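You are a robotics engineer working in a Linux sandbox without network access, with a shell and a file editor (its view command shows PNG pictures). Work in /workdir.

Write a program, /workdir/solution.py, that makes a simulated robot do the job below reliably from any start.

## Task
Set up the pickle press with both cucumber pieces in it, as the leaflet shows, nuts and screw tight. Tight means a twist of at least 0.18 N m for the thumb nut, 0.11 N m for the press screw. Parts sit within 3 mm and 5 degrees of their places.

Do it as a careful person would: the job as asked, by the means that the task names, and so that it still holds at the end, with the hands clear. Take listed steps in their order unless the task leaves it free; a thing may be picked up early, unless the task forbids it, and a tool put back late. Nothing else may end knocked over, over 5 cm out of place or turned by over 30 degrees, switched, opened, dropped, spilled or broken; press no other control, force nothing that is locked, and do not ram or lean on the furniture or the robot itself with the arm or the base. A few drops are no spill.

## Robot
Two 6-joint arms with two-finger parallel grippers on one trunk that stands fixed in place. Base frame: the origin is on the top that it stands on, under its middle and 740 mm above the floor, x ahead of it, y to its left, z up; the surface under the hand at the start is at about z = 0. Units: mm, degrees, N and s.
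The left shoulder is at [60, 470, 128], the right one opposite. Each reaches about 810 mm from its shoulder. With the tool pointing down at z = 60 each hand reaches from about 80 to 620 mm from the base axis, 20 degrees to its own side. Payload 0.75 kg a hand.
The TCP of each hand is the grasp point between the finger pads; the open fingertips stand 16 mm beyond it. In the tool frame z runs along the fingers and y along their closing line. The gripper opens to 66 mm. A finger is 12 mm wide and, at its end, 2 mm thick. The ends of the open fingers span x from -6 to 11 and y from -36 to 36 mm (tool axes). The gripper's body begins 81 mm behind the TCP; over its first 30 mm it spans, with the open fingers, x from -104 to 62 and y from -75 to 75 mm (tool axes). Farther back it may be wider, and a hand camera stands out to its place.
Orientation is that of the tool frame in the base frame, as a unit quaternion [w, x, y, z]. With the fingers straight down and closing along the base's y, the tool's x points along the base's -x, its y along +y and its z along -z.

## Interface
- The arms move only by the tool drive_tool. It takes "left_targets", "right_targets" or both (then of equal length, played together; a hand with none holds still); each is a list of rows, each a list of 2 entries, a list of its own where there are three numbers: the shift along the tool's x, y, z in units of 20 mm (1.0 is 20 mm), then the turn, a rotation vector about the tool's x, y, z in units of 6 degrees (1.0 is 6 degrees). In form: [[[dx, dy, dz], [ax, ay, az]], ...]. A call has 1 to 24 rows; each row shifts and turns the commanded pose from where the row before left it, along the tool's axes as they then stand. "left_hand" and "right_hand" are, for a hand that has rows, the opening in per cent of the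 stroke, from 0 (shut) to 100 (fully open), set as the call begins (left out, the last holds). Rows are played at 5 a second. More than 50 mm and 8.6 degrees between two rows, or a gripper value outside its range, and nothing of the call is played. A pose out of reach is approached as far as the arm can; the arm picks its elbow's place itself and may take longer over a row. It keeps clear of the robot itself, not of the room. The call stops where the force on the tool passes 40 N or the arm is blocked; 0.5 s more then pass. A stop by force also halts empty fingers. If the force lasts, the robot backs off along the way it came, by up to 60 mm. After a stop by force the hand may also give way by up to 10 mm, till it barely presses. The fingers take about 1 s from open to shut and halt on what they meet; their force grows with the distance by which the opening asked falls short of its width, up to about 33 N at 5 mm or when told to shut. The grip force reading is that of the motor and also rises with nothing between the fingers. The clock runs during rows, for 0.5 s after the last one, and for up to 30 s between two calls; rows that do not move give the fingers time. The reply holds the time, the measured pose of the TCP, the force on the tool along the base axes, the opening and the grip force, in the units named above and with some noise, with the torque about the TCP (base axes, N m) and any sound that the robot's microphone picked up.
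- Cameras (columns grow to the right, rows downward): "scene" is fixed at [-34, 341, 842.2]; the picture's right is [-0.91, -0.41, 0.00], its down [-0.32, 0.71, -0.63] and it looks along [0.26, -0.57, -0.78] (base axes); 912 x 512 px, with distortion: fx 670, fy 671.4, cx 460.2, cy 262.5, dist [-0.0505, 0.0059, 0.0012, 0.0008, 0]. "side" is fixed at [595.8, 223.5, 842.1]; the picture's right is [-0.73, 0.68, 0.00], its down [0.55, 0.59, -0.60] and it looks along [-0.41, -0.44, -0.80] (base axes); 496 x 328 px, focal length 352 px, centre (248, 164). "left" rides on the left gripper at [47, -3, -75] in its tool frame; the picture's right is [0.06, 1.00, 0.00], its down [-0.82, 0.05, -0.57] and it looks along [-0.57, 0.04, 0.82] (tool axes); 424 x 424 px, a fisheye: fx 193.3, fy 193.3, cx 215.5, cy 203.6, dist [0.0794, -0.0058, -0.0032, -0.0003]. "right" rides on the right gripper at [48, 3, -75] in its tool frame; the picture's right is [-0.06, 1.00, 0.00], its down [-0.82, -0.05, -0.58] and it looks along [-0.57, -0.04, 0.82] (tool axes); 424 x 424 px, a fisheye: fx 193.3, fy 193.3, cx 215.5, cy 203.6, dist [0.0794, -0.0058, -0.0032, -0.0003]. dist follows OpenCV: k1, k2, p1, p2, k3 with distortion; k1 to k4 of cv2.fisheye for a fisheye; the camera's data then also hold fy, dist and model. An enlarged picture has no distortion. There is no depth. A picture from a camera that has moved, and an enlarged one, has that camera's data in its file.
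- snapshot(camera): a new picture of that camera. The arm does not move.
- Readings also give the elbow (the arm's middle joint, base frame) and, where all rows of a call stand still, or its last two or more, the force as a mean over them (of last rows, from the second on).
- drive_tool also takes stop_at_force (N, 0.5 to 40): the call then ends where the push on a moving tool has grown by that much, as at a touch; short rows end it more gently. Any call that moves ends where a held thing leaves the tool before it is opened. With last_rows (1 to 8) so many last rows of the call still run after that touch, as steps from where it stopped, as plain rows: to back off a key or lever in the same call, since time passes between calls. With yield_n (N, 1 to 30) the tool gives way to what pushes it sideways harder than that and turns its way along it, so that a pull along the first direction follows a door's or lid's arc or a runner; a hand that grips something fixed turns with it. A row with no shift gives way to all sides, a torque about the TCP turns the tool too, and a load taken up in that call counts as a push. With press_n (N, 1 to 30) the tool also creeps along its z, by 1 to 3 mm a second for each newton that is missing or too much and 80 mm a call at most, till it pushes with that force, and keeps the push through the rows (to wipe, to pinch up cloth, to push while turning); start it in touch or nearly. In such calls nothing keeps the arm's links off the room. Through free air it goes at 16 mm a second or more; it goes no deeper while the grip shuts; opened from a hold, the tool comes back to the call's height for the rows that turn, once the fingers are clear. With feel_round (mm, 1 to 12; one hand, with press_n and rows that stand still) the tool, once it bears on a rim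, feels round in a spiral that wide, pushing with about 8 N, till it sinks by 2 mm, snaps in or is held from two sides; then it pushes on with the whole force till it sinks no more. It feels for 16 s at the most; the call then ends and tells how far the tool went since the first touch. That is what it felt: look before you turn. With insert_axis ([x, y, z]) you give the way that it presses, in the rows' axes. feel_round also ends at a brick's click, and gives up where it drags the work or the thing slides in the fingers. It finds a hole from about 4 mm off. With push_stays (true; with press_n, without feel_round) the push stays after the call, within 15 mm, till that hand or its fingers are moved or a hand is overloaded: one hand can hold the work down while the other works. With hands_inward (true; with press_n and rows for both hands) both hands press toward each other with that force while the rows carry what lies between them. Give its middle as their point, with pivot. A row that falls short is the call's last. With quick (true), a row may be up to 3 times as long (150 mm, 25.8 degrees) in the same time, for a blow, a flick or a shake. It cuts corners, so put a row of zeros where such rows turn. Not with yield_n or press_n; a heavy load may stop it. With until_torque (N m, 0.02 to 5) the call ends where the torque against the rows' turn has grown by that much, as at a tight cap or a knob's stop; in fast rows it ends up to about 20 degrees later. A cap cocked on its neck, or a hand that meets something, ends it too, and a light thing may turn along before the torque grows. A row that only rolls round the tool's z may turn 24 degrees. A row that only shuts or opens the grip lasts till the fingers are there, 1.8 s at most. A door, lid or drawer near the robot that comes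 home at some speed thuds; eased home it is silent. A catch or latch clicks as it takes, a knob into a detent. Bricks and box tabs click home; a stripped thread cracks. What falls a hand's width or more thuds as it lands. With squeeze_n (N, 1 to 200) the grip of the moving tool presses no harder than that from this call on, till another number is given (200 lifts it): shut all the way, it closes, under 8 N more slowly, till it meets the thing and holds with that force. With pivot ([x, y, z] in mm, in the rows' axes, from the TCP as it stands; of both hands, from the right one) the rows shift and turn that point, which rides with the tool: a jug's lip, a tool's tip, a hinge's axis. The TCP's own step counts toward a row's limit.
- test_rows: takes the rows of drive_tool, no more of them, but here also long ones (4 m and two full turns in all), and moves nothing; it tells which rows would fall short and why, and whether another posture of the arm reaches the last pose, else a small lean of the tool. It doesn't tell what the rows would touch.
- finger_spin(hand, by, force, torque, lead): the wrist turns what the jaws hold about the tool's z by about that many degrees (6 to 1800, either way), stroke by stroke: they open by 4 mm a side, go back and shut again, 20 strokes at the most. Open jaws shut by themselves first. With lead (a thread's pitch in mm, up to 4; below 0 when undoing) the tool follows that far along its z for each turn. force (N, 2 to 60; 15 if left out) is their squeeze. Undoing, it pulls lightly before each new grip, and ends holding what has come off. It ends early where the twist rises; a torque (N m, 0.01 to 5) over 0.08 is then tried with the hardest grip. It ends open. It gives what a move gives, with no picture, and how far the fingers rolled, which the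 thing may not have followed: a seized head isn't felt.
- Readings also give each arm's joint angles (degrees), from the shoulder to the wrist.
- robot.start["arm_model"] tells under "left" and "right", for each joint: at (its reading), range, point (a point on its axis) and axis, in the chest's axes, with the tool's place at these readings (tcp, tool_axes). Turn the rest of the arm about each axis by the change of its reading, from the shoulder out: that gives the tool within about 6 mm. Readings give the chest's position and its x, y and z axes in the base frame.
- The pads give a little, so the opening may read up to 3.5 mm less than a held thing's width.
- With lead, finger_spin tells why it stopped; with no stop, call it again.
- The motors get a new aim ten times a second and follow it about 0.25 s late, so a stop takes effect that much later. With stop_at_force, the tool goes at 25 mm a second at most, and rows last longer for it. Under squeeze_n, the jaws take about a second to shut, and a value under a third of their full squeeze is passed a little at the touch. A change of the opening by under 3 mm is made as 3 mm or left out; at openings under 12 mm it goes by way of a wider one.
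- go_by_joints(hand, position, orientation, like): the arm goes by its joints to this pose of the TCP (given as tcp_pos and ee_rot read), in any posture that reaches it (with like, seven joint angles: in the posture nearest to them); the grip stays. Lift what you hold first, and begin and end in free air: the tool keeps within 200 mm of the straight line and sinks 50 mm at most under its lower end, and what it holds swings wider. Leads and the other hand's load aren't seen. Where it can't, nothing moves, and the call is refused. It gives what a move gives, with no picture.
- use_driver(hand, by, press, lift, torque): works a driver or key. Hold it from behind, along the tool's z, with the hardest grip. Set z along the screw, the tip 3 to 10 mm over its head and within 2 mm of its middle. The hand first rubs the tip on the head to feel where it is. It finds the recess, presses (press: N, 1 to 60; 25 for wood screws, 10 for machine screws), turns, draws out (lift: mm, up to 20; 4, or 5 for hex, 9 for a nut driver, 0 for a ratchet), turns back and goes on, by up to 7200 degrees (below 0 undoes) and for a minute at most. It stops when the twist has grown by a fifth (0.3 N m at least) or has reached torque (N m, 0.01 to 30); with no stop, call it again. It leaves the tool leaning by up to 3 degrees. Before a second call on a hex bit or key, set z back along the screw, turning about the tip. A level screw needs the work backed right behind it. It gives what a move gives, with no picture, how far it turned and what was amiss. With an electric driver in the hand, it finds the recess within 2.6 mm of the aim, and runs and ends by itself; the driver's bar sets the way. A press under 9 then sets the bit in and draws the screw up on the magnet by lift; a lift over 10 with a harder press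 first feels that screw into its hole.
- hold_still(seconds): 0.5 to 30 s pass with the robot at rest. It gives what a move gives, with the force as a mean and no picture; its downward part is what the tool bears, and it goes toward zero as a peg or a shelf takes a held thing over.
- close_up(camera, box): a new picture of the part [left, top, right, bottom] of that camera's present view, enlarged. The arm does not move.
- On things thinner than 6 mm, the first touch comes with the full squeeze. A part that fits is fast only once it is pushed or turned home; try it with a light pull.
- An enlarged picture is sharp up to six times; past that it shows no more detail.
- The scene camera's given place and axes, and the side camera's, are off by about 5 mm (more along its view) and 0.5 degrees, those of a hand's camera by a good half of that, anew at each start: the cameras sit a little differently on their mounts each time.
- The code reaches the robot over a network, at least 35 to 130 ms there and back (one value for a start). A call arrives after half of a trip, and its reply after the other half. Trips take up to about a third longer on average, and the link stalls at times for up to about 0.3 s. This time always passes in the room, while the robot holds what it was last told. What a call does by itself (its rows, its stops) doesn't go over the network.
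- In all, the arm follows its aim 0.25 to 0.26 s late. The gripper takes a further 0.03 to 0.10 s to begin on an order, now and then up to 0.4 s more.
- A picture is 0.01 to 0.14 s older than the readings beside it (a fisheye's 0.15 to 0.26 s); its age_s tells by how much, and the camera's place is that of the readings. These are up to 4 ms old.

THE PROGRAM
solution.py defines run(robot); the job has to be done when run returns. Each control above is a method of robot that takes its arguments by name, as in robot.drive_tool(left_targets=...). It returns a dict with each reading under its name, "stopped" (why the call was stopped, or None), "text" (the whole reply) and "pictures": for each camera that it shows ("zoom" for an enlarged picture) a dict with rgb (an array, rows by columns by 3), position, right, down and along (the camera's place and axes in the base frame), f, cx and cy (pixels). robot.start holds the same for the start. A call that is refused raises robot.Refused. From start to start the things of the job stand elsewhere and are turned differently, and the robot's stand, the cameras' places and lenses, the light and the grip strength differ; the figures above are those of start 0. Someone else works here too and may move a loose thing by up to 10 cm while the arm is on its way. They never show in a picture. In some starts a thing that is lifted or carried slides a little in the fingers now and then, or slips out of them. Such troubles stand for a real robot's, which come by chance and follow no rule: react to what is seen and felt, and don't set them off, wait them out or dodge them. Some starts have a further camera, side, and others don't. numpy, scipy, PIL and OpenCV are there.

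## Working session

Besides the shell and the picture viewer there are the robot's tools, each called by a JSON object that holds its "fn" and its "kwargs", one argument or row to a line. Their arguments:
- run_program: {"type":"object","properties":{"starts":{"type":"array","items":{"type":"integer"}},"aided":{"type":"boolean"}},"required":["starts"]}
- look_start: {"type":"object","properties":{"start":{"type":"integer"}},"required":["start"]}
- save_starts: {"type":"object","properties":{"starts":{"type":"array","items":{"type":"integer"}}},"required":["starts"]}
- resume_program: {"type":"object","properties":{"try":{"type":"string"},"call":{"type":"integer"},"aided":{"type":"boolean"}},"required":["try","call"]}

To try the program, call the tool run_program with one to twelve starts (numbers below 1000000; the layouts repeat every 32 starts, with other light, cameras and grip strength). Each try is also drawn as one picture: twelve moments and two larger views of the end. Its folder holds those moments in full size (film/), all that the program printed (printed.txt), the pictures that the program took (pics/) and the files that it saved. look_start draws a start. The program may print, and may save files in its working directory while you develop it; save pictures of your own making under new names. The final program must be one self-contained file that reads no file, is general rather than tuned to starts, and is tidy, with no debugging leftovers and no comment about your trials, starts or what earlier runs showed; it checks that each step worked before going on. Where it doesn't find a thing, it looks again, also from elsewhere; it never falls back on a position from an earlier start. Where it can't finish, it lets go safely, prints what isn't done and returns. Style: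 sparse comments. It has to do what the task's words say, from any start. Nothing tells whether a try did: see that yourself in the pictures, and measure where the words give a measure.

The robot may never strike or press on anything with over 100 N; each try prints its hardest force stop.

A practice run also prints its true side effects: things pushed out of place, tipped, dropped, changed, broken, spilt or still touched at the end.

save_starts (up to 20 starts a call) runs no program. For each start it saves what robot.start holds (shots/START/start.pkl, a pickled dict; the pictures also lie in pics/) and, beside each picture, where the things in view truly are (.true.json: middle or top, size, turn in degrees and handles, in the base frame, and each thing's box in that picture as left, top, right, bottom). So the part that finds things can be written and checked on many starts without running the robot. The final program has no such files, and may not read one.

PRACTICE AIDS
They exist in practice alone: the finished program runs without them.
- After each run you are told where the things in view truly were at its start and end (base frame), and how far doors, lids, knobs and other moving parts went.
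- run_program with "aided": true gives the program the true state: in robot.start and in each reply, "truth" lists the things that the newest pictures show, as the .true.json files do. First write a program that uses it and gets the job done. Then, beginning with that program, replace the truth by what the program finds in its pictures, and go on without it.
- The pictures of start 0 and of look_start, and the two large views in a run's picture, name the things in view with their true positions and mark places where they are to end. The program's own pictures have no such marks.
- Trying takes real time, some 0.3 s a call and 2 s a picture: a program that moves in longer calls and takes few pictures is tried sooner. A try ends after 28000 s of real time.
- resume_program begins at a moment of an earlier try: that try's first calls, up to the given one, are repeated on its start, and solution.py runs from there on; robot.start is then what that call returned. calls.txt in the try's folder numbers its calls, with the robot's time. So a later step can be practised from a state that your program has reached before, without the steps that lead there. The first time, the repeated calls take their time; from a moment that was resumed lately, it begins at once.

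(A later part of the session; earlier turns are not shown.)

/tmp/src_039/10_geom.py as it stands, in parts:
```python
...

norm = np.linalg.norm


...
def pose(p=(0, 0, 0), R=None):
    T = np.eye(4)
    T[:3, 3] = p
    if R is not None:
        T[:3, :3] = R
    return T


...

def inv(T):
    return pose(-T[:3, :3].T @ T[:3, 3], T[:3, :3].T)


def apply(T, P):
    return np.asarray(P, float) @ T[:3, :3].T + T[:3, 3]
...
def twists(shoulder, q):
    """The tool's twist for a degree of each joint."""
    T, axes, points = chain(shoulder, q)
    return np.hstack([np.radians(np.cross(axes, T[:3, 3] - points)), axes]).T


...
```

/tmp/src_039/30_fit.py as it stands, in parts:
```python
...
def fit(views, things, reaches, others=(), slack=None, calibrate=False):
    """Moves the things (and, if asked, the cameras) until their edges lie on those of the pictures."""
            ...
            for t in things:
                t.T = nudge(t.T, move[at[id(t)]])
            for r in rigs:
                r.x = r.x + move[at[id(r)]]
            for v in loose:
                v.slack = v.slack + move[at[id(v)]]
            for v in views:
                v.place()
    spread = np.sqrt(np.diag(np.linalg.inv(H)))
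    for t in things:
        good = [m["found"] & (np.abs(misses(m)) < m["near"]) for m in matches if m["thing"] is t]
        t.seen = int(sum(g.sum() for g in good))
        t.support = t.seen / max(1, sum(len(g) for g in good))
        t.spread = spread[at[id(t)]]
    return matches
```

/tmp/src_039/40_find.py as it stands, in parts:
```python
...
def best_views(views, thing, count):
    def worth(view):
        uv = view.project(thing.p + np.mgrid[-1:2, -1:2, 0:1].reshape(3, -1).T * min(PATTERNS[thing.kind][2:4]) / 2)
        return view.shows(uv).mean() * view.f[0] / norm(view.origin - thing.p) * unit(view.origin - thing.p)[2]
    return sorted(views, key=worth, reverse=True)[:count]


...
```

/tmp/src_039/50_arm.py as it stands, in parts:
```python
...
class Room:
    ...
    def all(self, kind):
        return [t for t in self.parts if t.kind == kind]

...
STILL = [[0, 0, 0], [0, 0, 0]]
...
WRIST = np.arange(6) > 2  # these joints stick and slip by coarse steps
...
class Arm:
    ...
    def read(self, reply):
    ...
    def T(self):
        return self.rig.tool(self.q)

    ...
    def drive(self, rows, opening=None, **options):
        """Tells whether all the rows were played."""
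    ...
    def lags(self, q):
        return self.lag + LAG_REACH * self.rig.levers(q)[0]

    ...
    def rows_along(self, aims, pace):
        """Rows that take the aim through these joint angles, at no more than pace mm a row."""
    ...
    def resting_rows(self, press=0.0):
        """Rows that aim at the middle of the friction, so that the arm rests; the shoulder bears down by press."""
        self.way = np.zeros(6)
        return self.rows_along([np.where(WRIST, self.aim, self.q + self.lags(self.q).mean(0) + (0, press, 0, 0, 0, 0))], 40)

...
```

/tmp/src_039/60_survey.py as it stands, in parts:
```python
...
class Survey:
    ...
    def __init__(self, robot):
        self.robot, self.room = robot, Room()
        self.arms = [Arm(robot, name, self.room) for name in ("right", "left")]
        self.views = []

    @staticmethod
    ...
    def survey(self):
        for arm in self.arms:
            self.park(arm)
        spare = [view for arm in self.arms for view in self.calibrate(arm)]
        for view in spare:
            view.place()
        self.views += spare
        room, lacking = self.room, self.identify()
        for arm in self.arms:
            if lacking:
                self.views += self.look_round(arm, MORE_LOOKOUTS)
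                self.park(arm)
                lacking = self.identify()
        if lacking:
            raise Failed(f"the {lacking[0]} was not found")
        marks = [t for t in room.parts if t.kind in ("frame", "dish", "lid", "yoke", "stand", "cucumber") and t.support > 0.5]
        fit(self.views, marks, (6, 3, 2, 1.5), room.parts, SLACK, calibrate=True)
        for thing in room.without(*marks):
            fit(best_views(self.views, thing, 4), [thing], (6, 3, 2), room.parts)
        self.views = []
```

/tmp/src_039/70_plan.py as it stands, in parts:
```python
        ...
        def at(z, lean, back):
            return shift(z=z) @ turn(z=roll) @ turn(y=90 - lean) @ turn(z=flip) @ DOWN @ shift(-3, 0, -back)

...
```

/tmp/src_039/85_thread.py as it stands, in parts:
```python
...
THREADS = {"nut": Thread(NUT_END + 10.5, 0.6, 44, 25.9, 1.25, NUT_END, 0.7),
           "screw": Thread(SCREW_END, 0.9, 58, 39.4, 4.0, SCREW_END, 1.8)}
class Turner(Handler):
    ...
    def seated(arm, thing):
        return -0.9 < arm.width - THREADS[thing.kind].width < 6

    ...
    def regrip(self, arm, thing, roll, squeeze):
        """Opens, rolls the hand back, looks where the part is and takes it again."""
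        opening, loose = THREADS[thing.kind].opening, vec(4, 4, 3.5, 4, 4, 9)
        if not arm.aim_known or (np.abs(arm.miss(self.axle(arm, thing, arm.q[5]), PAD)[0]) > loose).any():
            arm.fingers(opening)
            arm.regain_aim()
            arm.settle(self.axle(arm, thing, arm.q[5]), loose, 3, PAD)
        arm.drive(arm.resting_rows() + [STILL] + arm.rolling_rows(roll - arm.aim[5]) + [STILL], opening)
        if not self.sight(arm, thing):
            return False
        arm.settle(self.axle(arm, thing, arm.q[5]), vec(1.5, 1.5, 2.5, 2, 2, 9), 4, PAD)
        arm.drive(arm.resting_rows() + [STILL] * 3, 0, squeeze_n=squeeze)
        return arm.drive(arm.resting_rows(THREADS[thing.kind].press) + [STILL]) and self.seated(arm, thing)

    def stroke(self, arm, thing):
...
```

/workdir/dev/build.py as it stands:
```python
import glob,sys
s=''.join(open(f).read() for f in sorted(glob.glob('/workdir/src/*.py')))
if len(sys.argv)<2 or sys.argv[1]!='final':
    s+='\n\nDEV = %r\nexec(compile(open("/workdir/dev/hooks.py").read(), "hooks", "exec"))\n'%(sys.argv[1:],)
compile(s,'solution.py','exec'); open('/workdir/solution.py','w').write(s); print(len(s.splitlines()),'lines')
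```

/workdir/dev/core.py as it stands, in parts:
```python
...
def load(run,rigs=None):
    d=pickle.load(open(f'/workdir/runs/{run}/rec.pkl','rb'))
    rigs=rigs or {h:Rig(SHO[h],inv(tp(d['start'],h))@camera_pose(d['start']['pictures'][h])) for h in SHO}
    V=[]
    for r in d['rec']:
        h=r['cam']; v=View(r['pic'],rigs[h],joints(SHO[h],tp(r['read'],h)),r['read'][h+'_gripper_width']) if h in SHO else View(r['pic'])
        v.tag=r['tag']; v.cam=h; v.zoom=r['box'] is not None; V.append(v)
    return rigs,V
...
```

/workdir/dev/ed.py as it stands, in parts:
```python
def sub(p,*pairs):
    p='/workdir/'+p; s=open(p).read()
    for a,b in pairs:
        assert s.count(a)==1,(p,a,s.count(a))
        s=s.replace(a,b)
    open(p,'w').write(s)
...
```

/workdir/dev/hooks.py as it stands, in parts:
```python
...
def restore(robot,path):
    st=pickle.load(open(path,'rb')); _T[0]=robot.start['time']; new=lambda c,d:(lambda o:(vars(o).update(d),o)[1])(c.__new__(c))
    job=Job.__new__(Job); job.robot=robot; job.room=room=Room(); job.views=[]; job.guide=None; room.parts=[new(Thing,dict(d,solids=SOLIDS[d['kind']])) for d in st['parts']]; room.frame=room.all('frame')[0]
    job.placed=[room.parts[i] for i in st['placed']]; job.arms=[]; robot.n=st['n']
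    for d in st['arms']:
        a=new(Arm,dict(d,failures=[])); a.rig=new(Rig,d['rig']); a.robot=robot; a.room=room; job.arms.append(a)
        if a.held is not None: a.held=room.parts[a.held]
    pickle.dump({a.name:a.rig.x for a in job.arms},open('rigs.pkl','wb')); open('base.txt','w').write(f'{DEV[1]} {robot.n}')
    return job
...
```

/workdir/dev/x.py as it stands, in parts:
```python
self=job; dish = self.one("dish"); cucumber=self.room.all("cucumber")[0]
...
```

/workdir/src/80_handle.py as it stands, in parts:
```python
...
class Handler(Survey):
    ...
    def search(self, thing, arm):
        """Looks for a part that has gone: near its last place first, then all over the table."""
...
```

```bash
cd /workdir && cat > /tmp/e.py <<'E'
from ed import *
sub('src/10_geom.py',('''def inv(T):
    return pose(-T[:3, :3].T @ T[:3, 3], T[:3, :3].T)


''',''),('norm = np.linalg.norm\n','norm, inv = np.linalg.norm, np.linalg.inv\n'))
sub('src/30_fit.py',('''    spread = np.sqrt(np.diag(np.linalg.inv(H)))
''',''),('''        t.spread = spread[at[id(t)]]
''',''))
E
PYTHONPATH=dev python3 /tmp/e.py; grep -n "spread\|linalg.inv" src/*.py dev/*.py | head; python3 -c "
import json;d=json.load(open('/workdir/shots/0/pics/000_scene.true.json'));print(json.dumps(d)[:3000])" 2>/dev/null || ls shots/0 shots/0/pics
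```

```text
src/10_geom.py:13:norm, inv = np.linalg.norm, np.linalg.inv
src/80_handle.py:27:        """Fits the thing anew from guesses (pose, spread, reach); a later one has to do clearly better to count."""
{"time_s": 0.0, "things": [{"name": "enamel dish", "centre": [412.0, 57.0, 25.0], "size": [130.0, 85.0, 50.0], "yaw": 92.0, "tilt": 0, "foot_top_z": [0.0, 50.0], "box": [192, 327, 259, 439]}, {"name": "cucumber piece", "centre": [198.0, -188.0, 15.0], "size": [100.0, 30.0, 30.0], "yaw": -81.0, "tilt": 0, "foot_top_z": [0.0, 30.0], "box": [445, 276, 481, 340]}, {"name": "cucumber piece", "centre": [219.0, -11.0, 21.0], "size": [100.0, 30.0, 30.0], "yaw": -105.0, "tilt": 0, "foot_top_z": [6.0, 36.0], "box": [361, 364, 427, 431]}, {"name": "drop lid", "centre": [370.0, -448.0, 15.0], "size": [118.0, 73.0, 30.0], "yaw": 161.0, "tilt": 0, "foot_top_z": [0.0, 30.0], "box": [401, 146, 471, 197]}, {"name": "yoke bar", "centre": [269.0, -195.0, 8.0], "size": [216.0, 34.0, 16.0], "yaw": -83.0, "tilt": 0, "foot_top_z": [0.0, 16.0], "box": [388, 234, 455, 353]}, {"name": "thumb nut", "centre": [164.0, -303.0, 8.0], "size": [28.0, 27.0, 16.0], "yaw": -12.0, "tilt": 0, "foot_top_z": [0.0, 16.0], "box": [503, 254, 522, 272]}, {"name": "thumb nut", "centre": [147.0, -366.0, 8.0], "size": [28.0, 27.0, 16.0], "yaw": 79.0, "tilt": 0, "foot_top_z": [0.0, 16.0], "box": [527, 231, 545, 248]}, {"name": "press screw", "centre": [388.0, -335.0, 21.0], "size": [42.0, 42.0, 60.0], "yaw": -5.0, "tilt": 90, "foot_top_z": [0.0, 42.0], "box": [382, 193, 418, 220]}, {"name": "bamboo board", "centre": [189.0, -3.0, 5.0], "size": [100.0, 112.0, 9.0], "yaw": -105.0, "tilt": 0, "foot_top_z": [0.0, 9.0], "box": [357, 367, 467, 469]}, {"name": "screw stand", "centre": [300.0, -348.0, 11.0], "size": [48.0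, 48.0, 22.0], "yaw": -90.0, "tilt": 0, "foot_top_z": [0.0, 22.0], "box": [428, 199, 466, 235]}, {"name": "press frame", "centre": [395.0, -170.0, 62.0], "size": [224.0, 130.0, 124.0], "yaw": -90.0, "tilt": 0, "foot_top_z": [0.0, 124.0], "box": [315, 184, 413, 345]}, {"name": "new cartridge", "centre": [335.0, 250.0, 38.0], "size": [54.0, 54.0, 75.0], "yaw": 90.0, "tilt": 0, "foot_top_z": [0.0, 75.0], "box": [170, 499, 201, 532]}, {"name": "leaflet", "centre": [582.0, -160.0, 133.0], "size": [420.0, 193.0, 265.0], "yaw": -92.0, "tilt": 0, "foot_top_z": [0.0, 265.0], "box": [49, 29, 362, 366]}, {"name": "lock knob", "centre": [355.0, 420.0, 159.0], "size": [34.0, 32.0, 18.0], "yaw": -90.0, "tilt": 0, "foot_top_z": [150.0, 168.0]}, {"name": "sealing collar", "centre": [355.0, 420.0, 116.0], "size": [38.0, 36.0, 18.0], "yaw": -90.0, "tilt": 0, "foot_top_z": [107.0, 125.0]}, {"name": "filter housing", "centre": [355.0, 420.0, 87.0], "size": [78.0, 78.0, 126.0], "yaw": 90.0, "tilt": 0, "foot_top_z": [24.0, 150.0]}]}
```

View /workdir/start0/pics/000_scene.png

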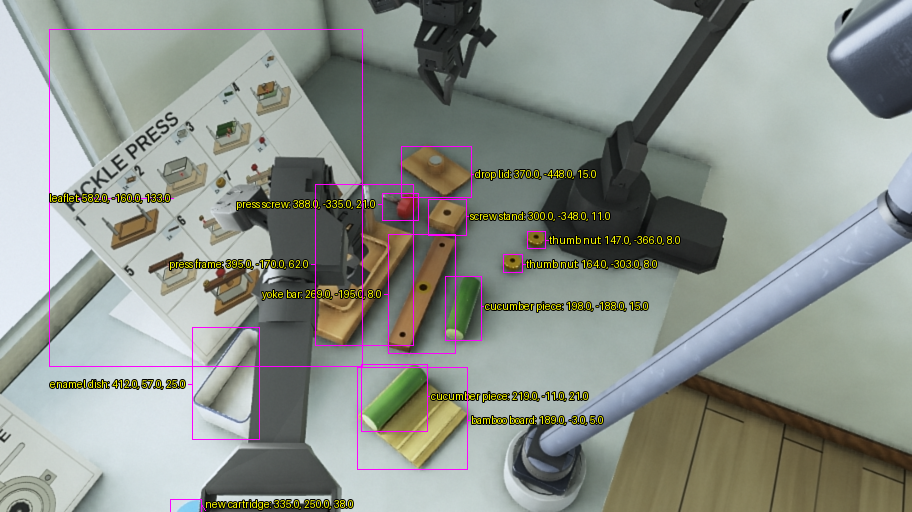

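```bash
cd /workdir && awk -F'[][]' '$2+0>335 && $2+0<600' runs/046_start116/log.txt | grep -E "refit|stroke|TIGHT|STOP|PLAN" | cut -c1-150
```

```text
[ 337.1]   refit #214 True nut [ 397.65 -158.83  113.95] h-0.0 t0.0 s0.82/33
[ 343.9]   stroke False [ 397.67 -158.98  133.43] q5 161 M 0.04 w 26.2 F [-3.  -2.1 -0.5]
[ 347.9]   refit #219 True nut [ 397.94 -158.81  112.49] h-0.0 t0.0 s0.80/32
[ 353.8]   stroke False [ 398.17 -158.98  133.41] q5 161 M 0.02 w 26.2 F [-1.1 -0.8  0.7]
[ 357.8]   refit #224 True nut [ 398.19 -159.23  111.21] h-0.0 t0.0 s0.82/33
[ 366.9]   stroke False [ 396.76 -161.28  130.4 ] q5 162 M -0.03 w 26.2 F [-2.8 -3.2  0. ]
[ 370.9]   refit #230 True nut [ 397.02 -160.06  110.07] h-0.0 t0.0 s0.80/32
[ 379.9]   stroke False [ 396.18 -161.37  131.99] q5 161 M 0.02 w 26.2 F [-1.4 -1.3  3.5]
[ 383.8]   refit #236 True nut [ 396.55 -160.32  109.04] h0.0 t0.0 s0.85/34
[ 392.7]   stroke False [ 396.46 -160.77  130.21] q5 161 M 0.04 w 26.2 F [-0.8 -2.   0.9]
[ 396.7]   refit #242 True nut [ 396.61 -160.43  108.07] h0.0 t0.0 s0.82/33
[ 404.5] STOPPED drive_tool stopped in row 19 (right hand): the torque grew by the amount asked; the commanded pose is now the measured one
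[ 404.5]   stroke True [ 394.66 -161.37  128.89] q5 68 M -0.16 w 26.5 F [0.4 0.6 2.3]
[ 408.2]   refit #250 True nut [ 395.29 -161.83  107.25] h-0.0 t0.0 s0.82/33
[ 412.9]   TIGHTEN #255 True q5 3 M 0.4 lag 1.57 w 26.2
[ 418.0]   refit #260 True frame [395.79 -72.44   2.01] h89.2 t0.2 s1.00/161
[ 418.0]   refit #260 True nut [ 394.67 -162.48  108.46] h-0.8 t0.3 s1.00/80
[ 418.0] PLAN nut [ 152.27 -251.32    0.11] right final=False cost 17.9 lean 0 G [ 1.    1.73 21.  ] goal [230. -75.   0.] tilt 0>0
[ 423.1]   refit #263 True nut [ 152.25 -250.77    0.11] h0.2 t0.0 s1.00/80
[ 437.7] PLAN nut [230. -75.   0.] left final=True cost 2.5 lean 4 G [ 0.58 -1.   21.47] goal [397.    17.05 117.4 ] tilt 0>0
[ 447.5]   refit #277 True nut [230.86 -75.42  -0.  ] h0.9 t0.0 s0.91/73
[ 457.0]   refit #284 True nut [409.67   1.27 150.56] h-0.2 t8.0 s0.80/49
[ 457.0]   refit #285 True frame [395.76 -72.29   0.28] h89.5 t0.2 s0.90/172
[ 470.1]   refit #295 True frame [396.8  -72.97   1.04] h90.2 t0.2 s0.96/118
[ 470.1]   refit #295 True nut [396.93  17.57 114.69] h0.2 t0.2 s0.85/68
[ 478.1]   refit #298 True nut [396.86  16.57 114.77] h0.0 t0.0 s0.88/35
[ 481.4]   refit #301 True nut [396.6   17.12 114.73] h0.0 t0.0 s0.82/33
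[ 488.6]   stroke False [393.28  24.38 130.2 ] q5 162 M 0.07 w 26.2 F [ 3.3 -3.   9. ]
[ 494.8]   refit #309 True nut [396.29  21.76 113.38] h0.0 t0.0 s0.82/33
[ 502.7]   stroke False [393.14  34.72 126.14] q5 161 M 0.05 w 26.2 F [0.4 1.8 7.2]
[ 509.0]   refit #317 True nut [396.89  32.43 112.3 ] h0.0 t0.0 s0.88/35
[ 520.7]   stroke False [397.65  40.02 127.72] q5 161 M 0.03 w 26.2 F [-0.5  5.4  2.6]
[ 527.0]   refit #327 True nut [402.33  37.05 110.92] h-0.0 t0.0 s0.80/28
[ 535.9]   stroke False [399.46  39.81 129.  ] q5 161 M 0.02 w 26.5 F [-2.8  4.1  0.2]
[ 539.9]   refit #333 True nut [400.89  38.76 110.25] h0.0 t0.0 s0.88/35
[ 551.2]   stroke False [399.1   46.58 125.34] q5 161 M 0.07 w 26.2 F [-1.4  3.1  5.3]
[ 557.5]   refit #342 True nut [402.49  44.32 109.2 ] h0.0 t0.0 s0.85/34
[ 568.0]   stroke False [399.98  49.05 128.99] q5 161 M 0.01 w 26.2 F [-3.5  4.2  2.2]
[ 573.2]   refit #349 True nut [402.25  47.44 108.96] h0.0 t0.0 s0.82/33
[ 580.9] STOPPED drive_tool stopped in row 24 (left hand): the torque grew by the amount asked; the commanded pose is now the measured one
[ 580.9]   stroke True [401.09  48.47 127.26] q5 136 M -0.21 w 26.5 F [ 3.  -2.7  1.5]
[ 585.2]   refit #356 True nut [401.26  49.1  107.49] h0.0 t0.0 s0.82/33
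[ 590.5]   TIGHTEN #361 True q5 2 M 0.36 lag 1.52 w 26.5
[ 595.0]   refit #366 True frame [403.68 -41.44   1.21] h91.6 t0.3 s0.99/134
[ 595.0]   refit #366 True nut [401.47  48.85 107.58] h1.6 t0.3 s0.85/68
[ 596.2] PLAN screw [168.5  -51.98  21.35] right final=True cost 1.8 lean 28 G [1.24 0.   4.06] goal [403.   -41.36 155.62] tilt 90>0
```

```bash
cd /workdir && cat src/50_arm.py
```

```text
# ---------------------------------------------------------------- the room

class Room:
    """What is known to stand round the robot."""

    def __init__(self):
        self.parts, self.hands, self.frame = [], [], None
        self.fixtures = [Thing("trunk", pose(), solids=[(104, 104, 52, 0, 70, 0, 0), (64, 64, 32, 0, 900, 0, 0)])] + [
            Thing("mount", shift(60, y, 0), solids=[(216, 212, 85, 0, 93, 0, 0), (140, 140, 70, 0, 160, 0, 0),
                                                    (110, 90, 5, 0, 80, -110, 0)]) for y in (-470, 470)]

    def all(self, kind):
        return [t for t in self.parts if t.kind == kind]

    def without(self, *things):
        return [t for t in self.parts if t not in things]

    def edge(self):
        """The room is known to be free only a little beyond the parts and the right arm's mount."""
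        return min([t.p[1] for t in self.parts] + [-470]) - 92

    def gaps(self, balls, skip=()):
        """For each obstacle, how far each set of balls keeps from it; the last is the leaflet's possible place."""
        P, r = balls[..., :3], balls[..., 3]
        x, y, z = np.moveaxis(P, -1, 0)
        gaps = [t.distance(P) for t in self.without(*skip) + self.hands + self.fixtures]
        gaps.append(y - self.edge())
        fx, fy = self.frame.p[:2] if self.frame else (np.inf, 0)
        gaps.append(np.maximum.reduce([(fx + 88 - x) * 0.89 + z * 0.45, np.abs(y - fy) - 300, z - 270]))
        return np.minimum((np.array(gaps) - r).min(-1), 1e3)


# ---------------------------------------------------------------- moving an arm

STILL = [[0, 0, 0], [0, 0, 0]]
OPEN = 66.0
# By how much a joint's aim has to lead it, going backward and forward; its growth with reach; how far it may vary.
LAG = np.array([(-0.17, -2.22, -0.6, 0, -0.2, 0), (0.14, -0.2, 0.15, 0, -0.2, 0)])
LAG_REACH = np.array([(0, -2.1, 0, 0, 0, 0), (0, -1.1, 0, 0, 0, 0)])
LAG_RANGE = vec(0.25, 0.7, 0.8, 0.3, 0.6, 0.2)
WRIST = np.arange(6) > 2  # these joints stick and slip by coarse steps
ROUGH, FAIR, FINE = vec(2, 2, 3, 2, 2, 2), vec(0.8, 0.8, 1.5, 1, 1, 1), vec(0.4, 0.4, 1.5, 1, 1, 2)


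class Arm:
    """One arm. Its joints lag behind their aim by friction and sag, which are learned as it goes."""

    def __init__(self, robot, name, room):
        self.robot, self.name, self.room = robot, name, room
        self.side = 1 if name == "left" else -1
        self.shoulder = vec(60, 470 * self.side, 128)
        self.held = self.grip = self.grasp = self.gain = None
        self.read(robot.start)
        self.rig = Rig(self.shoulder, inv(chain(self.shoulder, self.q)[0]) @ camera_pose(robot.start["pictures"][name]))
        self.aim, self.aim_known = self.q.copy(), False
        self.lag, self.way, self.failures = LAG.copy(), np.zeros(6), []

    def read(self, reply):
        self.reply, self.width = reply, float(reply[self.name + "_gripper_width"])
        self.force, self.twist = vec(*reply[self.name + "_force"]), reply[self.name + "_ft_torque"][2]
        q = np.delete(reply[self.name + "_joint angles"], 2) * vec(-self.side, 1, 1, -self.side, 1, -self.side)
        tcp = pose(reply[self.name + "_tcp_pos"], Rotation.from_quat(np.roll(reply[self.name + "_ee_rot"], -1)).as_matrix())
        J = twists(self.shoulder, q)
        self.q = q + np.linalg.solve(J.T @ J + np.eye(6), J.T @ between(chain(self.shoulder, q)[0], tcp))
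        if self.held:
            self.held.T = self.T @ inv(self.grasp)

    @property
    def T(self):
        return self.rig.tool(self.q)

    def reaches(self, T, margin=0.0):
        q = self.rig.solve(T)
        return bool(np.all((q > Q_LOW + margin) & (q < Q_HIGH - margin))) and self.elbow_room(q) > 0

    def elbow_room(self, q):
        """How far the top of the upper arm, which swings back for near poses, keeps from the room's edge."""
        return self.shoulder[1] + UPPER * np.sin(np.radians(q[1])) * np.sin(np.radians(q[0])) - 32 - self.room.edge()

    def balls(self, q, load):
        """The hand with its load and the forearm, as balls."""
        T, _, points = chain(self.shoulder, q + self.rig.offsets(q))
        centres = np.vstack([apply(T, load[:, :3]), np.linspace(points[3], points[2], 5)[1:]])
        return np.column_stack([centres, np.r_[load[:, 3], 28, 28, 28, 35]])

    def load(self, width):
        if not self.held:
            return hand_balls(width)
        skin = apply(inv(self.grasp), self.held.skin())
        return np.vstack([hand_balls(width), np.column_stack([skin, np.zeros(len(skin))])])

    def drive(self, rows, opening=None, **options):
        """Tells whether all the rows were played."""
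        if opening is not None:
            options[self.name + "_hand"] = float(np.clip(100 * opening / OPEN, 0, 100))
        for first in range(0, len(rows), 24):
            self.read(self.robot.drive_tool(**{self.name + "_targets": rows[first:first + 24]}, **options))
            if self.reply["stopped"] or "out of reach" in self.reply["text"]:
                self.forget_aim()
                return False
        return True

    def lags(self, q):
        return self.lag + LAG_REACH * self.rig.levers(q)[0]

    def forget_aim(self):
        self.aim, self.aim_known, self.way = self.q + self.lags(self.q).mean(0), False, np.zeros(6)

    def regain_aim(self):
        """In free air: gives the arm an absolute aim again."""
        if not self.aim_known:
            aim = self.q + self.lags(self.q).mean(0)
            T = chain(self.shoulder, aim)[0]
            try:
                reply = self.robot.go_by_joints(
                    hand=self.name, position=T[:3, 3].tolist(), like=list(self.reply[self.name + "_joint angles"]),
                    orientation=np.roll(Rotation.from_matrix(T[:3, :3]).as_quat(), 1).tolist())
            except self.robot.Refused:
                return
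            self.aim, self.aim_known = aim, True
            self.read(reply)

    def rows_along(self, aims, pace):
        """Rows that take the aim through these joint angles, at no more than pace mm a row."""
        dense = [self.aim]
        for q in aims:
            dense += list(np.linspace(dense[-1], q, 2 + int(np.abs(q - dense[-1]).max() / 3))[1:])
        poses = [chain(self.shoulder, q)[0] for q in dense]
        steps = np.array([between(A, B) for A, B in zip(poses, poses[1:])])
        cost = np.max([norm(steps[:, :3], axis=1) / pace, norm(steps[:, 3:], axis=1) / 7.5,
                       np.abs(np.diff(dense, axis=0)).max(1) / 9], axis=0)
        total = np.r_[0, np.cumsum(cost + 1e-9)]
        rows, A = [], poses[0]
        for s in np.linspace(0, total[-1], 2 + int(total[-1]))[1:]:
            B = chain(self.shoulder, np.array([np.interp(s, total, column) for column in np.transpose(dense)]))[0]
            step, A = inv(A) @ B, B
            rows.append([(step[:3, 3] / 20).tolist(), (rotvec(step) / 6).tolist()])
        self.aim = dense[-1]
        return rows

    def leading_rows(self, legs, pace):
        """Rows that take the joints through the legs' angles; also which joints they use, and where these end."""
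        at, used, rows = self.q.copy(), WRIST.copy(), []
        for leg in legs:
            aims = []
            for q in leg:
                moves = np.abs(q - at) > 0.02
                self.way[moves], at[moves] = np.sign(q - at)[moves], q[moves]
                used |= moves
                aims.append(np.where(used, at + np.choose(self.way > 0, self.lags(at)), self.aim))
            rows += self.rows_along(aims, pace) + [STILL]
        return rows, used, at

    def resting_rows(self, press=0.0):
        """Rows that aim at the middle of the friction, so that the arm rests; the shoulder bears down by press."""
        self.way = np.zeros(6)
        return self.rows_along([np.where(WRIST, self.aim, self.q + self.lags(self.q).mean(0) + (0, press, 0, 0, 0, 0))], 40)

    def rolling_rows(self, by, pace=23.5):
        count = 1 + int(abs(by) / pace)
        self.aim = self.aim + vec(0, 0, 0, 0, 0, by)
        return [[[0, 0, 0], [0, 0, by / count / 6]]] * count

    def play(self, legs, pace=40, still=2, learn=True, **options):
        rows, used, at = self.leading_rows(legs, pace)
        if not self.drive(rows + [STILL] * (still - 1), **options):
            return False
        if learn and self.aim_known:
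            share = np.where(WRIST, 0.25, 0.8 * used * np.array([self.way < 0, self.way > 0]))
            self.lag = np.clip(self.lag + share * (at - self.q), LAG - LAG_RANGE, LAG + LAG_RANGE)
        return True

    def line(self, A, B):
        steps = 1 + int(max(norm(between(A, B)[:3]) / 8, norm(between(A, B)[3:]) / 4))
        return [self.rig.solve(self.within_reach(blend(A, B, s))) for s in np.linspace(0, 1, steps + 1)[1:]]

    def within_reach(self, T, bend=Q_LOW[2]):
        """T, moved toward the shoulder or away from it, and leaned, as far as the arm needs."""
        inward = np.r_[unit((self.shoulder - T[:3, 3] + HAND * T[:3, 2])[:2]), 0]
        for _ in range(200):
            q = self.rig.solve(T)
            if q[2] <= bend or self.elbow_room(q) <= 0:
                T = shift(*inward * (1.5 if q[2] <= bend else -3)) @ T
            elif q[4] > Q_HIGH[4]:
                T = nudge(T, np.r_[0, 0, 0, -0.5 * chain(self.shoulder, q)[1][4]])
            else:
                break
        return T

    def leaning(self, T):
        """T, leaned about the TCP as far as the arm needs to reach it with ease."""
        axis = np.cross(unit((T[:3, 3] - self.shoulder) * (1, 1, 0)), (0, 0, 1))
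        poses = [nudge(T, np.r_[0, 0, 0, axis * lean]) for lean in sorted(range(-30, 31, 3), key=abs)]
        return next((P for P in poses if self.reaches(P, 8)), self.within_reach(T))

    def go(self, *poses, **options):
        return self.play([self.line(A, B) for A, B in zip((self.T,) + poses, poses)], **options)

    def miss(self, T, tip):
        """The twist that is lacking to T, and the twist that each joint gives, both at a point of the tool."""
        J, lever = twists(self.shoulder, self.q), self.T[:3, :3] @ tip
        J[:3] += np.radians(np.cross(J[3:].T, lever)).T
        return between(self.T @ pose(tip), T @ pose(tip)), J

    def settle(self, T, tolerance, rounds=6, tip=vec(0, 0, 16)):
        """Small moves, each by those joints that promise the least error, until the tool is at T."""
        for left in range(rounds, -1, -1):
            error, J = self.miss(T, tip)
            error, J, options = error / tolerance, J / tolerance[:, None], []
            if np.abs(error).max() < 1 or not left:
                return bool(np.abs(error).max() < 1)
            for use in itertools.product((0, 1), repeat=6):
                K = J * use
                dq = np.linalg.solve(K.T @ K + 1e-3 * np.eye(6), K.T @ error)
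                jitter = np.where(WRIST, 0.15, 0.04 + 0.08 * np.ptp(LAG, axis=0) * (dq * self.way < 0))
                options.append((norm(error - K @ dq) ** 2 + norm(K * jitter) ** 2, dq))
            if not self.play([[self.q + min(options[1:], key=lambda o: o[0])[1]]]):
                return False

    def dip(self, T, tip):
        """The leg of a short move of a point of the tool to its place in T, with the wrist held still."""
        error, J = self.miss(T, tip)
        step = np.r_[np.linalg.solve(J[:3, :3], error[:3]), 0, 0, 0]
        return [self.q + step * share for share in (0.5, 1)]

    def sink(self, T, tip=vec(0, 0, 16), near=2.5):
        """Goes down to T, pushing harder while it stays short; tells whether it got there."""
        for more in (0, 3, 7):
            if -self.miss(T, tip)[0][2] < near or not self.play([self.dip(shift(z=-more) @ T, tip)], pace=5, learn=False):
                break
        return -self.miss(T, tip)[0][2] < near

    def rolled(self, T):
        """T, turned about its z to where the last joint stands now."""
        return T @ turn(z=self.q[5] - self.rig.solve(T)[5])

    def route(self, T, width):
        """The lowest way up, over and down to T that keeps clear of everything, or else the clearest."""
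        here, load, best = self.T, self.load(width), None
        for z, lean in itertools.product(np.arange(min(max(here[2, 3], T[2, 3]), 260), 345, 20), (False, True)):
            raised = [shift(z=max(0, z - P[2, 3])) @ P for P in (here, T)]
            A, B = (self.leaning(P) if lean else self.within_reach(P, Q_LOW[2] + 10) for P in raised)
            if lean and np.allclose([A, B], raised):
                continue
            a, b = self.rig.solve(A), self.rig.solve(B)
            over = list(np.linspace(a, b, 2 + int(np.abs(b - a).max() / 3)))[1:]
            legs = [self.line(here, A)] * int(norm(between(here, A)) > 3) + [over]
            legs += [self.line(B, T)] * int(norm(between(B, T)) > 0.01)
            lack = self.tightness([self.q] + [q for leg in legs for q in leg], load)
            if best is None or lack < best[0] - 1:
                best = lack, legs
            if lack < 1:
                break
        return best[1]

    def tightness(self, path, load):
        """How much clearance a path lacks; right at its ends it may be as near to things as the ends are."""
        balls = np.array([self.balls(q, load) for q in path])
        gaps = np.vstack([self.room.gaps(balls, [self.held]), (balls[..., 2] - balls[..., 3]).min(1)])
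        xy = np.array([self.rig.tool(q)[:2, 3] for q in path])
        need = np.minimum(*(gaps[:, [end]] - 3 + norm(xy - xy[end], axis=1) / 2 for end in (0, -1)))
        limits = 10 * np.max(path[1:] - Q_HIGH), -5 - min(map(self.elbow_room, path))
        return np.maximum(0, np.r_[(np.minimum(need, 24) - gaps).max(1), limits]).sum()

    def travel(self, T, opening=None, still=2):
        """Goes to T through free air, more slowly after a stop; it ends early where it loses its load."""
        width = self.width
        for pace in (32 if self.held else 45, 20, 12):
            self.regain_aim()
            if self.play(self.route(T, max(self.width, opening or 0)), pace, still, opening=opening):
                return
            if self.held and self.width < width / 2:
                return
            self.lift(30, pace=15, learn=False)
        raise Failed(f"the {self.name} arm is held up on its way")

    def lift(self, height, **options):
        return self.go(shift(z=height) @ self.T, **options)

    def fingers(self, opening, **options):
        self.drive([STILL] * 2, opening, **options)

    def look(self):
        view = View(self.robot.snapshot(camera=self.name)["pictures"][self.name], self.rig, self.q, self.width)
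        self.gain = view.gain
        return view

    def magnify(self, view, points):
        """An enlarged picture of that part of the view which holds the points."""
        uv = np.clip(view.project(points), 0, view.size - 1)
        half = np.clip(np.ptp(uv, axis=0).max() / 2 + 8, 36, 150)
        middle = np.clip((uv.min(0) + uv.max(0)) / 2, half, view.size - 1 - half)
        reply = self.robot.close_up(camera=self.name, box=[int(v) for v in np.r_[middle - half, middle + half]])
        return View(reply["pictures"]["zoom"], self.rig, self.q, self.width, self.gain)

    def vantage(self, point, distance, yaw=0.0, sway=0.0, slant=0.0, offset=35.0):
        """A clear pose with the point in the open part of the picture; the tool leans if it has to."""
        outward, load = heading(point - self.shoulder), self.load(OPEN)
        for lean, extra, more in itertools.product(sorted(range(-35, 50, 7), key=abs), (0, 40, 80), (0, 30, -30)):
            R = turn(z=outward) @ turn(y=-slant - lean) @ turn(x=sway) @ turn(z=yaw + more) @ DOWN
            T = pose(point) @ R @ shift(-offset, 0, -distance - extra)
            if self.reaches(T, 8) and self.room.gaps(self.balls(self.rig.solve(T), load), [self.held]).min() > 15:
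                return T
        return None
```

```bash
cd /workdir && cat > /tmp/t3.py <<'E'
import re,glob,numpy as np
np.set_printoptions(precision=1,suppress=True,linewidth=200)
SH={'left':np.array([60,470]),'right':np.array([60,-470])}
for f in sorted(glob.glob('/workdir/runs/04[016]*/log.txt')+glob.glob('/workdir/runs/03[5-9]*/log.txt')):
    L=open(f).read().splitlines(); cur=[]; hand=None; Fs=[]
    for i,l in enumerate(L):
        if 'stroke' in l:
            m=re.search(r'refit #\d+ True (nut|screw) \[([^\]]*)\]',' '.join(x for x in L[i-4:i][::-1]))
            if m: cur.append(np.array(m[2].split(),float)); kind=m[1]
            Fs.append(float(re.search(r'F \[([^\]]*)\]',l)[1].split()[2]))
        m=re.search(r'\((\w+) hand\): the torque',l)
        if m: hand=m[1]
        if 'TIGHTEN' in l and 'True' in l and cur:
            c=np.array(cur); u=(c[0,:2]-SH[hand]); R=np.linalg.norm(u); u=u/R; d=c[-1,:2]-c[0,:2]
            print(f.split('/')[3],kind,hand,len(c),'R %.0f radial %.1f tang %.1f'%(R,d@u,np.cross(u,d)),'Fz',np.array(Fs)); cur=[]; Fs=[]
E
python3 /tmp/t3.py 2>/dev/null| sort -k2,3 -s | cut -c1-150
```

```text
035_start77 nut left 7 R 539 radial -8.7 tang 12.2 Fz [-0.8  6.7  7.1  4.5  1.4  0.3 -0.1]
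035_start78 nut left 7 R 535 radial -5.0 tang 8.2 Fz [-3.1  0.4 -0.3  1.   2.6 -0.5 -0.7]
035_start82 nut left 7 R 565 radial -6.8 tang 7.2 Fz [-2.8 -2.4 -2.1  0.   1.2  7.1  1.3]
035_start83 nut left 7 R 539 radial -2.5 tang 2.1 Fz [-0.1 -1.9 -0.1 -0.7 -7.6  0.5  1.4]
035_start85 nut left 7 R 535 radial -3.3 tang 5.9 Fz [-3.2  0.5  0.5  0.   0.2  0.8  0.3]
035_start86 nut left 8 R 572 radial -16.9 tang 44.0 Fz [-0.4 -0.8 -1.3 -3.8  0.7 -2.1  4.4  0.5]
036_start79 nut left 7 R 531 radial -3.1 tang 4.5 Fz [ 4.2  1.   3.1 -0.3 -0.4  0.4  1.3]
039_start89 nut left 7 R 542 radial -8.0 tang 0.8 Fz [ 0.8  0.6  1.6 -0.6 -1.7  0.4  2.9]
039_start92 nut left 7 R 539 radial -4.2 tang 1.5 Fz [ 5.  -0.5 -0.9  7.1  4.9  6.8 -0.1]
039_start97 nut left 8 R 509 radial -7.3 tang 3.1 Fz [ 0.2  3.7 -0.7 -0.1  4.3  1.4  3.2 -0.2]
039_start99 nut left 7 R 535 radial -1.6 tang -0.1 Fz [ 3.  -0.3 -1.   3.9 -1.1  5.3  0.1]
046_start111 nut left 7 R 526 radial -7.1 tang 4.6 Fz [ 2.9 -0.2  6.   4.3  8.7  3.6  0.6]
046_start114 nut left 8 R 569 radial 4.3 tang 3.6 Fz [-0.5  0.1  8.2 -2.1 -3.7  3.1  9.2  0.3]
046_start115 nut left 8 R 537 radial -2.1 tang 5.8 Fz [ 9.2  2.3  1.6 -0.4  2.8  0.8 -0.1  0.7]
046_start116 nut left 7 R 564 radial -21.0 tang 22.6 Fz [9.  7.2 2.6 0.2 5.3 2.2 1.5]
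046_start117 nut left 7 R 534 radial -12.4 tang 4.3 Fz [-0.2  1.6  7.8  4.1 10.3  4.8  1.2]
046_start118 nut left 7 R 574 radial -13.4 tang 1.3 Fz [ 1.4 -0.7  8.7  1.2 -0.4  2.6  0.5]
046_start121 nut left 7 R 536 radial -5.1 tang -0.2 Fz [ 0.   0.9  0.1  0.2 -0.4  0.   0.5]
035_start77 nut right 7 R 422 radial -9.3 tang 1.5 Fz [ 0.3  0.  -0.2 -0.6  0.6  1.1  0.5]
035_start78 nut right 7 R 418 radial -6.2 tang 1.4 Fz [-0.1 -0.3  1.1 -0.1  1.1 -0.9  0.2]
035_start80 nut right 7 R 526 radial -1.4 tang 7.0 Fz [ 0.4  0.  -1.8  0.  -2.9  0.7  3.6]
035_start80 nut right 7 R 388 radial -6.0 tang 0.1 Fz [-0.4  0.1 -1.2  2.   0.1  0.1  0.4]
035_start82 nut right 7 R 461 radial -6.0 tang 1.3 Fz [-0.2 -0.9  1.  -0.1 -0.5  0.4  0.5]
035_start83 nut right 7 R 416 radial -4.2 tang -2.0 Fz [ 0.5 -0.8  0.2  0.2  1.5  0.4  0.5]
035_start85 nut right 7 R 427 radial -4.7 tang -0.5 Fz [ 0.1  0.1 -0.2  0.7 -0.3 -0.3  0.4]
035_start86 nut right 7 R 456 radial -2.8 tang -7.0 Fz [ 2.8  0.  -1.5 -1.   0.1  2.7  0.7]
035_start87 nut right 7 R 429 radial -6.7 tang 1.6 Fz [ 0.1  0.7  0.6 -0.2  0.   1.7  0.2]
035_start87 nut right 8 R 553 radial -9.4 tang 9.1 Fz [ 0.8  0.6 -3.7 -3.2  0.2 -1.4  1.8  0.4]
039_start88 nut right 7 R 529 radial -3.0 tang 11.1 Fz [ 2.9  0.4  1.3  5.1  2.7  0.  -0.7]
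039_start88 nut right 7 R 420 radial -5.4 tang -0.8 Fz [-0.1  2.4  6.6  0.   2.3 -0.3 -0.5]
039_start89 nut right 7 R 427 radial -9.9 tang 1.0 Fz [ 2.9 -0.3  1.   3.7  6.8  6.3 -1.2]
039_start90 nut right 7 R 426 radial -3.5 tang -0.6 Fz [ 0.   0.3  1.3  0.3  1.4 -0.5 -0.3]
039_start90 nut right 7 R 552 radial -9.6 tang 10.2 Fz [ 2.5  0.1  0.1 -0.4  0.2 -0.4  1.5]
039_start91 nut right 7 R 395 radial -1.9 tang -0.5 Fz [-0.6 -0.1  1.   0.6  0.5  1.8  1.1]
039_start91 nut right 7 R 533 radial -5.5 tang 9.7 Fz [-0.9 -0.3 -0.4  2.6  2.4  0.4  2.9]
039_start92 nut right 7 R 421 radial -2.6 tang -0.5 Fz [-1.5  1.8  0.5  1.4  2.8 -0.4 -0.5]
039_start93 nut right 8 R 548 radial -11.6 tang 15.2 Fz [-0.7 -0.2 -0.2  1.4  8.9 -0.3  4.8 -1.6]
039_start93 nut right 7 R 412 radial -4.2 tang 1.7 Fz [2.7 2.  0.4 0.8 1.  2.5 0.3]
039_start94 nut right 7 R 420 radial -8.1 tang 0.4 Fz [-0.3  4.5  0.3  4.4  3.5  3.7  0.8]
039_start94 nut right 7 R 546 radial -4.1 tang 12.9 Fz [ 2.   0.1  0.   4.6 -0.1  9.3  4.2]
039_start95 nut right 7 R 434 radial -2.7 tang -0.2 Fz [ 3.8 -0.3  0.4  1.3  1.5  3.9 -0.1]
039_start95 nut right 7 R 562 radial -6.6 tang 9.3 Fz [ 8.9  3.7  4.6  0.1  4.1 -0.8  0.4]
039_start96 nut right 7 R 394 radial -7.2 tang 1.7 Fz [2.5 2.3 7.1 0.2 0.5 2.7 0. ]
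039_start96 nut right 7 R 511 radial -6.7 tang 18.9 Fz [ 0.6  2.9  0.4  1.4  4.9 -0.3 -0.7]
039_start97 nut right 7 R 391 radial -6.9 tang 2.0 Fz [ 0.3  7.7  0.3  3.1  0.  -0.4 -0.6]
039_start99 nut right 7 R 423 radial -6.5 tang -0.2 Fz [-0.3  6.1  1.5  2.8  0.8  0.5 -0.3]
046_start111 nut right 7 R 426 radial -0.2 tang -0.0 Fz [ 0.1  0.9  0.6 -0.6  0.9  0.  -0.1]
046_start112 nut right 7 R 526 radial -11.2 tang 13.6 Fz [ 1.2  4.7  3.  -1.   0.8  5.3  0.4]
046_start112 nut right 7 R 385 radial -1.1 tang -0.3 Fz [ 0.4  0.4  0.   1.8  1.2 -0.6 -0.3]
046_start113 nut right 7 R 524 radial -15.2 tang 17.7 Fz [ 0.7  7.3  6.   1.1 -0.1  0.5 -0.1]
046_start113 nut right 7 R 379 radial -3.3 tang 0.8 Fz [-0.1  0.6 -0.4  0.8 -0.2  1.4 -0.1]
046_start114 nut right 7 R 459 radial -5.8 tang -2.2 Fz [-0.9  1.1 -0.1  1.5  2.8 -0.6  0.1]
046_start115 nut right 7 R 416 radial -1.9 tang -0.4 Fz [-0.6 -0.4  0.3 -0.1 -0.2  0.5  0.7]
046_start116 nut right 7 R 460 radial -2.4 tang -0.4 Fz [ 0.3 -0.5  0.7  0.   3.5  0.9  2.3]
046_start117 nut right 7 R 427 radial -4.5 tang 1.6 Fz [ 0.9  0.2  1.3  0.2 -0.3  0.6  0.1]
046_start118 nut right 8 R 456 radial -6.9 tang -2.4 Fz [-0.1 -0.1  2.9  0.  -0.2  0.3  0.7  0.2]
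046_start119 nut right 7 R 430 radial -7.5 tang -4.6 Fz [ 0.1 -0.8  0.7  0.8  4.2  2.9  1.6]
046_start119 nut right 7 R 551 radial -7.0 tang 14.4 Fz [-0.3  1.9 -1.9  0.5  4.7  6.3  0.1]
046_start120 nut right 8 R 552 radial -6.1 tang 10.9 Fz [ 0.4  4.5  0.7  8.5  8.2  1.2  2.8 -0.5]
046_start120 nut right 7 R 419 radial -0.3 tang -3.6 Fz [-0.1  0.4  2.6 -0.4  3.6  0.1  1.1]
046_start121 nut right 7 R 426 radial -1.9 tang -0.5 Fz [ 0.9 -0.8  0.2  0.3  0.6  0.2  1. ]
046_start122 nut right 7 R 426 radial -3.3 tang -1.9 Fz [0.4 0.  0.  0.  2.8 0.5 1.4]
046_start122 nut right 7 R 552 radial -2.5 tang 6.0 Fz [ 3.8 -1.4  0.3  2.   2.2 -0.8  2.4]
035_start77 screw right 5 R 499 radial -4.6 tang 6.2 Fz [-0.2  3.   0.  -2.7  3.4]
035_start78 screw right 5 R 491 radial -1.3 tang 4.6 Fz [-4.4 -3.2 -4.7 -0.2  1.3]
035_start80 screw right 6 R 447 radial -2.0 tang -6.3 Fz [-2.7 -1.9 -0.4 -2.4 -3.7  3.7]
035_start82 screw right 5 R 529 radial -2.6 tang 7.8 Fz [ 0.8 -0.9 -0.3 -5.2 -0.3]
035_start83 screw right 5 R 488 radial -6.1 tang -0.3 Fz [ 0.   0.2 -0.8  0.   0.2]
035_start85 screw right 5 R 498 radial -4.4 tang 10.0 Fz [ 0.7 -0.2 -2.  -2.5  0.6]
035_start86 screw right 5 R 562 radial -7.1 tang 1.1 Fz [ 0.5 -2.5 -0.2  4.3  3.8]
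035_start87 screw right 5 R 478 radial -5.5 tang -0.6 Fz [ 0.3 -2.9 -0.9 -0.9  0.3]
038_start78 screw right 5 R 491 radial 1.2 tang 0.7 Fz [2.3 0.7 4.7 6.4 3.8]
039_start88 screw right 5 R 464 radial 0.2 tang 0.7 Fz [ 3.  -0.1  3.3  1.8  3.1]
039_start89 screw right 5 R 494 radial 0.8 tang -0.3 Fz [6.  1.5 3.4 2.  2.8]
039_start90 screw right 5 R 475 radial 0.8 tang 0.5 Fz [3.1 2.6 0.9 0.8 1.4]
039_start91 screw right 5 R 455 radial 1.3 tang -0.3 Fz [3.5 4.8 5.6 2.9 0.4]
039_start92 screw right 5 R 497 radial -0.4 tang 0.8 Fz [2.2 3.1 4.1 3.5 3.4]
039_start93 screw right 5 R 468 radial -0.9 tang -0.1 Fz [1.1 0.1 1.3 0.1 6. ]
039_start94 screw right 5 R 468 radial 0.4 tang -0.5 Fz [7.9 1.  8.4 1.7 5.7]
039_start95 screw right 5 R 489 radial -0.5 tang -0.6 Fz [2.7 5.7 5.5 6.1 4.2]
039_start96 screw right 5 R 437 radial 1.1 tang -1.8 Fz [ 2.6  2.2  3.6  2.  -0.9]
039_start97 screw right 5 R 461 radial -0.5 tang 0.9 Fz [ 2.6  5.2  3.2  2.1 -0.3]
039_start99 screw right 5 R 489 radial 0.3 tang -0.1 Fz [0.3 0.3 1.3 0.1 1.4]
046_start111 screw right 5 R 505 radial 1.7 tang -0.4 Fz [1.1 2.  7.8 2.7 3.4]
046_start112 screw right 5 R 447 radial -0.6 tang 0.3 Fz [2.3 3.1 2.8 9.9 1.5]
046_start113 screw right 5 R 439 radial -0.3 tang -0.3 Fz [1.8 0.  1.9 5.6 1.7]
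046_start114 screw right 5 R 521 radial -2.6 tang 0.2 Fz [4.3 5.2 2.9 6.8 4.9]
046_start115 screw right 5 R 491 radial -2.4 tang -1.2 Fz [1.4 3.4 2.1 7.4 0.7]
046_start116 screw right 5 R 551 radial -1.5 tang 0.4 Fz [11.5 12.8 10.4  2.9  0.7]
046_start117 screw right 5 R 511 radial -0.1 tang 0.1 Fz [ 4.2 -0.1  5.4  5.2  0.3]
046_start118 screw right 5 R 524 radial -0.2 tang 0.3 Fz [ 1.2  4.1 11.2  0.3  0.1]
046_start119 screw right 5 R 478 radial -0.2 tang 0.5 Fz [3.1 3.4 0.8 3.  2.6]
046_start120 screw right 5 R 476 radial 1.4 tang 0.7 Fz [0.6 2.7 2.3 2.3 3.3]
046_start121 screw right 5 R 498 radial -0.2 tang -0.5 Fz [0.9 6.1 3.5 2.4 3.2]
046_start122 screw right 5 R 479 radial 0.7 tang 0.7 Fz [5.4 7.8 1.9 3.1 6.3]
```

```bash
cd /workdir && cat dev/trial.py; cat > /tmp/e.py <<'E'
from ed import *
sub('src/50_arm.py',('''    def resting_rows(self, press=0.0):
        """Rows that aim at the middle of the friction, so that the arm rests; the shoulder bears down by press."""
        self.way = np.zeros(6)
        return self.rows_along([np.where(WRIST, self.aim, self.q + self.lags(self.q).mean(0) + (0, press, 0, 0, 0, 0))], 40)
''','''    def resting_rows(self, press=0.0, pull=(0, 0, 0)):
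        """Rows that aim at the middle of the friction, or beside it by pull; the shoulder bears down by press."""
        self.way = np.zeros(6)
        lead = self.lags(self.q).mean(0)[:3] + (0, press, 0) + inv(twists(self.shoulder, self.q)[:3, :3]) @ pull
        return self.rows_along([np.r_[self.q[:3] + lead, self.aim[3:]]], 40)
'''),('self.parts, self.hands, self.frame = [], [], None','self.parts, self.hands, self.frame, self.home = [], [], None, None'))
sub('src/60_survey.py',('''        self.views = []
''' if False else '''            fit(best_views(self.views, thing, 4), [thing], (6, 3, 2), room.parts)
        self.views = []''','''            fit(best_views(self.views, thing, 4), [thing], (6, 3, 2), room.parts)
        self.views, room.home = [], room.frame.T'''))
sub('src/85_thread.py',('''        return arm.drive(arm.resting_rows(THREADS[thing.kind].press) + [STILL]) and self.seated(arm, thing)
''','''        drift = (self.room.frame.p - self.room.home[:3, 3]) * (1, 1, 0)
        rows = arm.resting_rows(THREADS[thing.kind].press, -drift / max(3, norm(drift) / 3))
        return arm.drive(rows + [STILL]) and self.seated(arm, thing)
'''))
sub('dev/hooks.py',("room.frame=room.all('frame')[0]\n","room.frame=room.all('frame')[0]; room.home=room.frame.T\n"))
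E
PYTHONPATH=dev python3 /tmp/e.py; grep -n "checkpoint fit_yoke" runs/046_start{116,113,112,117}/log.txt
```

```text
STEPS=['survey','seat_dish','load_cucumbers','lay_lid','fit_yoke','tighten_nuts','tighten_screw']
def run(robot):
    """DEV = [last step] or [last step, run to resume, checkpoint]; last step 'x' runs dev/x.py"""
    t0=time.time(); robot=Tape(robot); steps=STEPS[:STEPS.index(DEV[0])+1] if DEV and DEV[0]!='x' else STEPS
    if len(DEV)>3:
        def far(o):
            st=pickle.load(open(f'/workdir/runs/{o[0]}/ck_{o[1]}.pkl','rb'))['arms']
            return sum(norm(vec(*d['reply'][d['name']+'_tcp_pos'])-robot.start[d['name']+'_tcp_pos']) for d in st)
        DEV[1:]=min(zip(DEV[1::2],DEV[2::2]),key=far); log('resumed',DEV); steps=STEPS[:min(7,STEPS.index(DEV[2])+2)] if DEV[0]=='survey' else steps
    if len(DEV)>1: job=restore(robot,f'/workdir/runs/{DEV[1]}/ck_{DEV[2]}.pkl'); steps=steps[STEPS.index(DEV[2])+1:]
    else: job=Job(robot)
    try:
        if DEV and DEV[0]=='x': exec(compile(open('/workdir/dev/x.py').read(),'x','exec'),dict(globals(),job=job,robot=robot)); steps=[]
        for name in steps:
            getattr(job,name)()
            if name=='survey':
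                for a in job.arms: log(a.name,a.rig.x)
                for t in job.room.parts: log(_p(t),round(float(t.score),2))
            checkpoint(job,name)
        for a in job.arms: job.park(a)
    except Exception: log(traceback.format_exc())
    log('wall',round(time.time()-t0))
runs/046_start116/log.txt:90:[ 283.2] == checkpoint fit_yoke call 178
runs/046_start113/log.txt:97:[ 325.6] == checkpoint fit_yoke call 197
runs/046_start112/log.txt:100:[ 341.8] == checkpoint fit_yoke call 198
runs/046_start117/log.txt:114:[ 343.9] == checkpoint fit_yoke call 220
```

```bash
cd /workdir && python3 dev/build.py survey 046_start116 fit_yoke 046_start113 fit_yoke 046_start112 fit_yoke
```

```text
1935 lines
```

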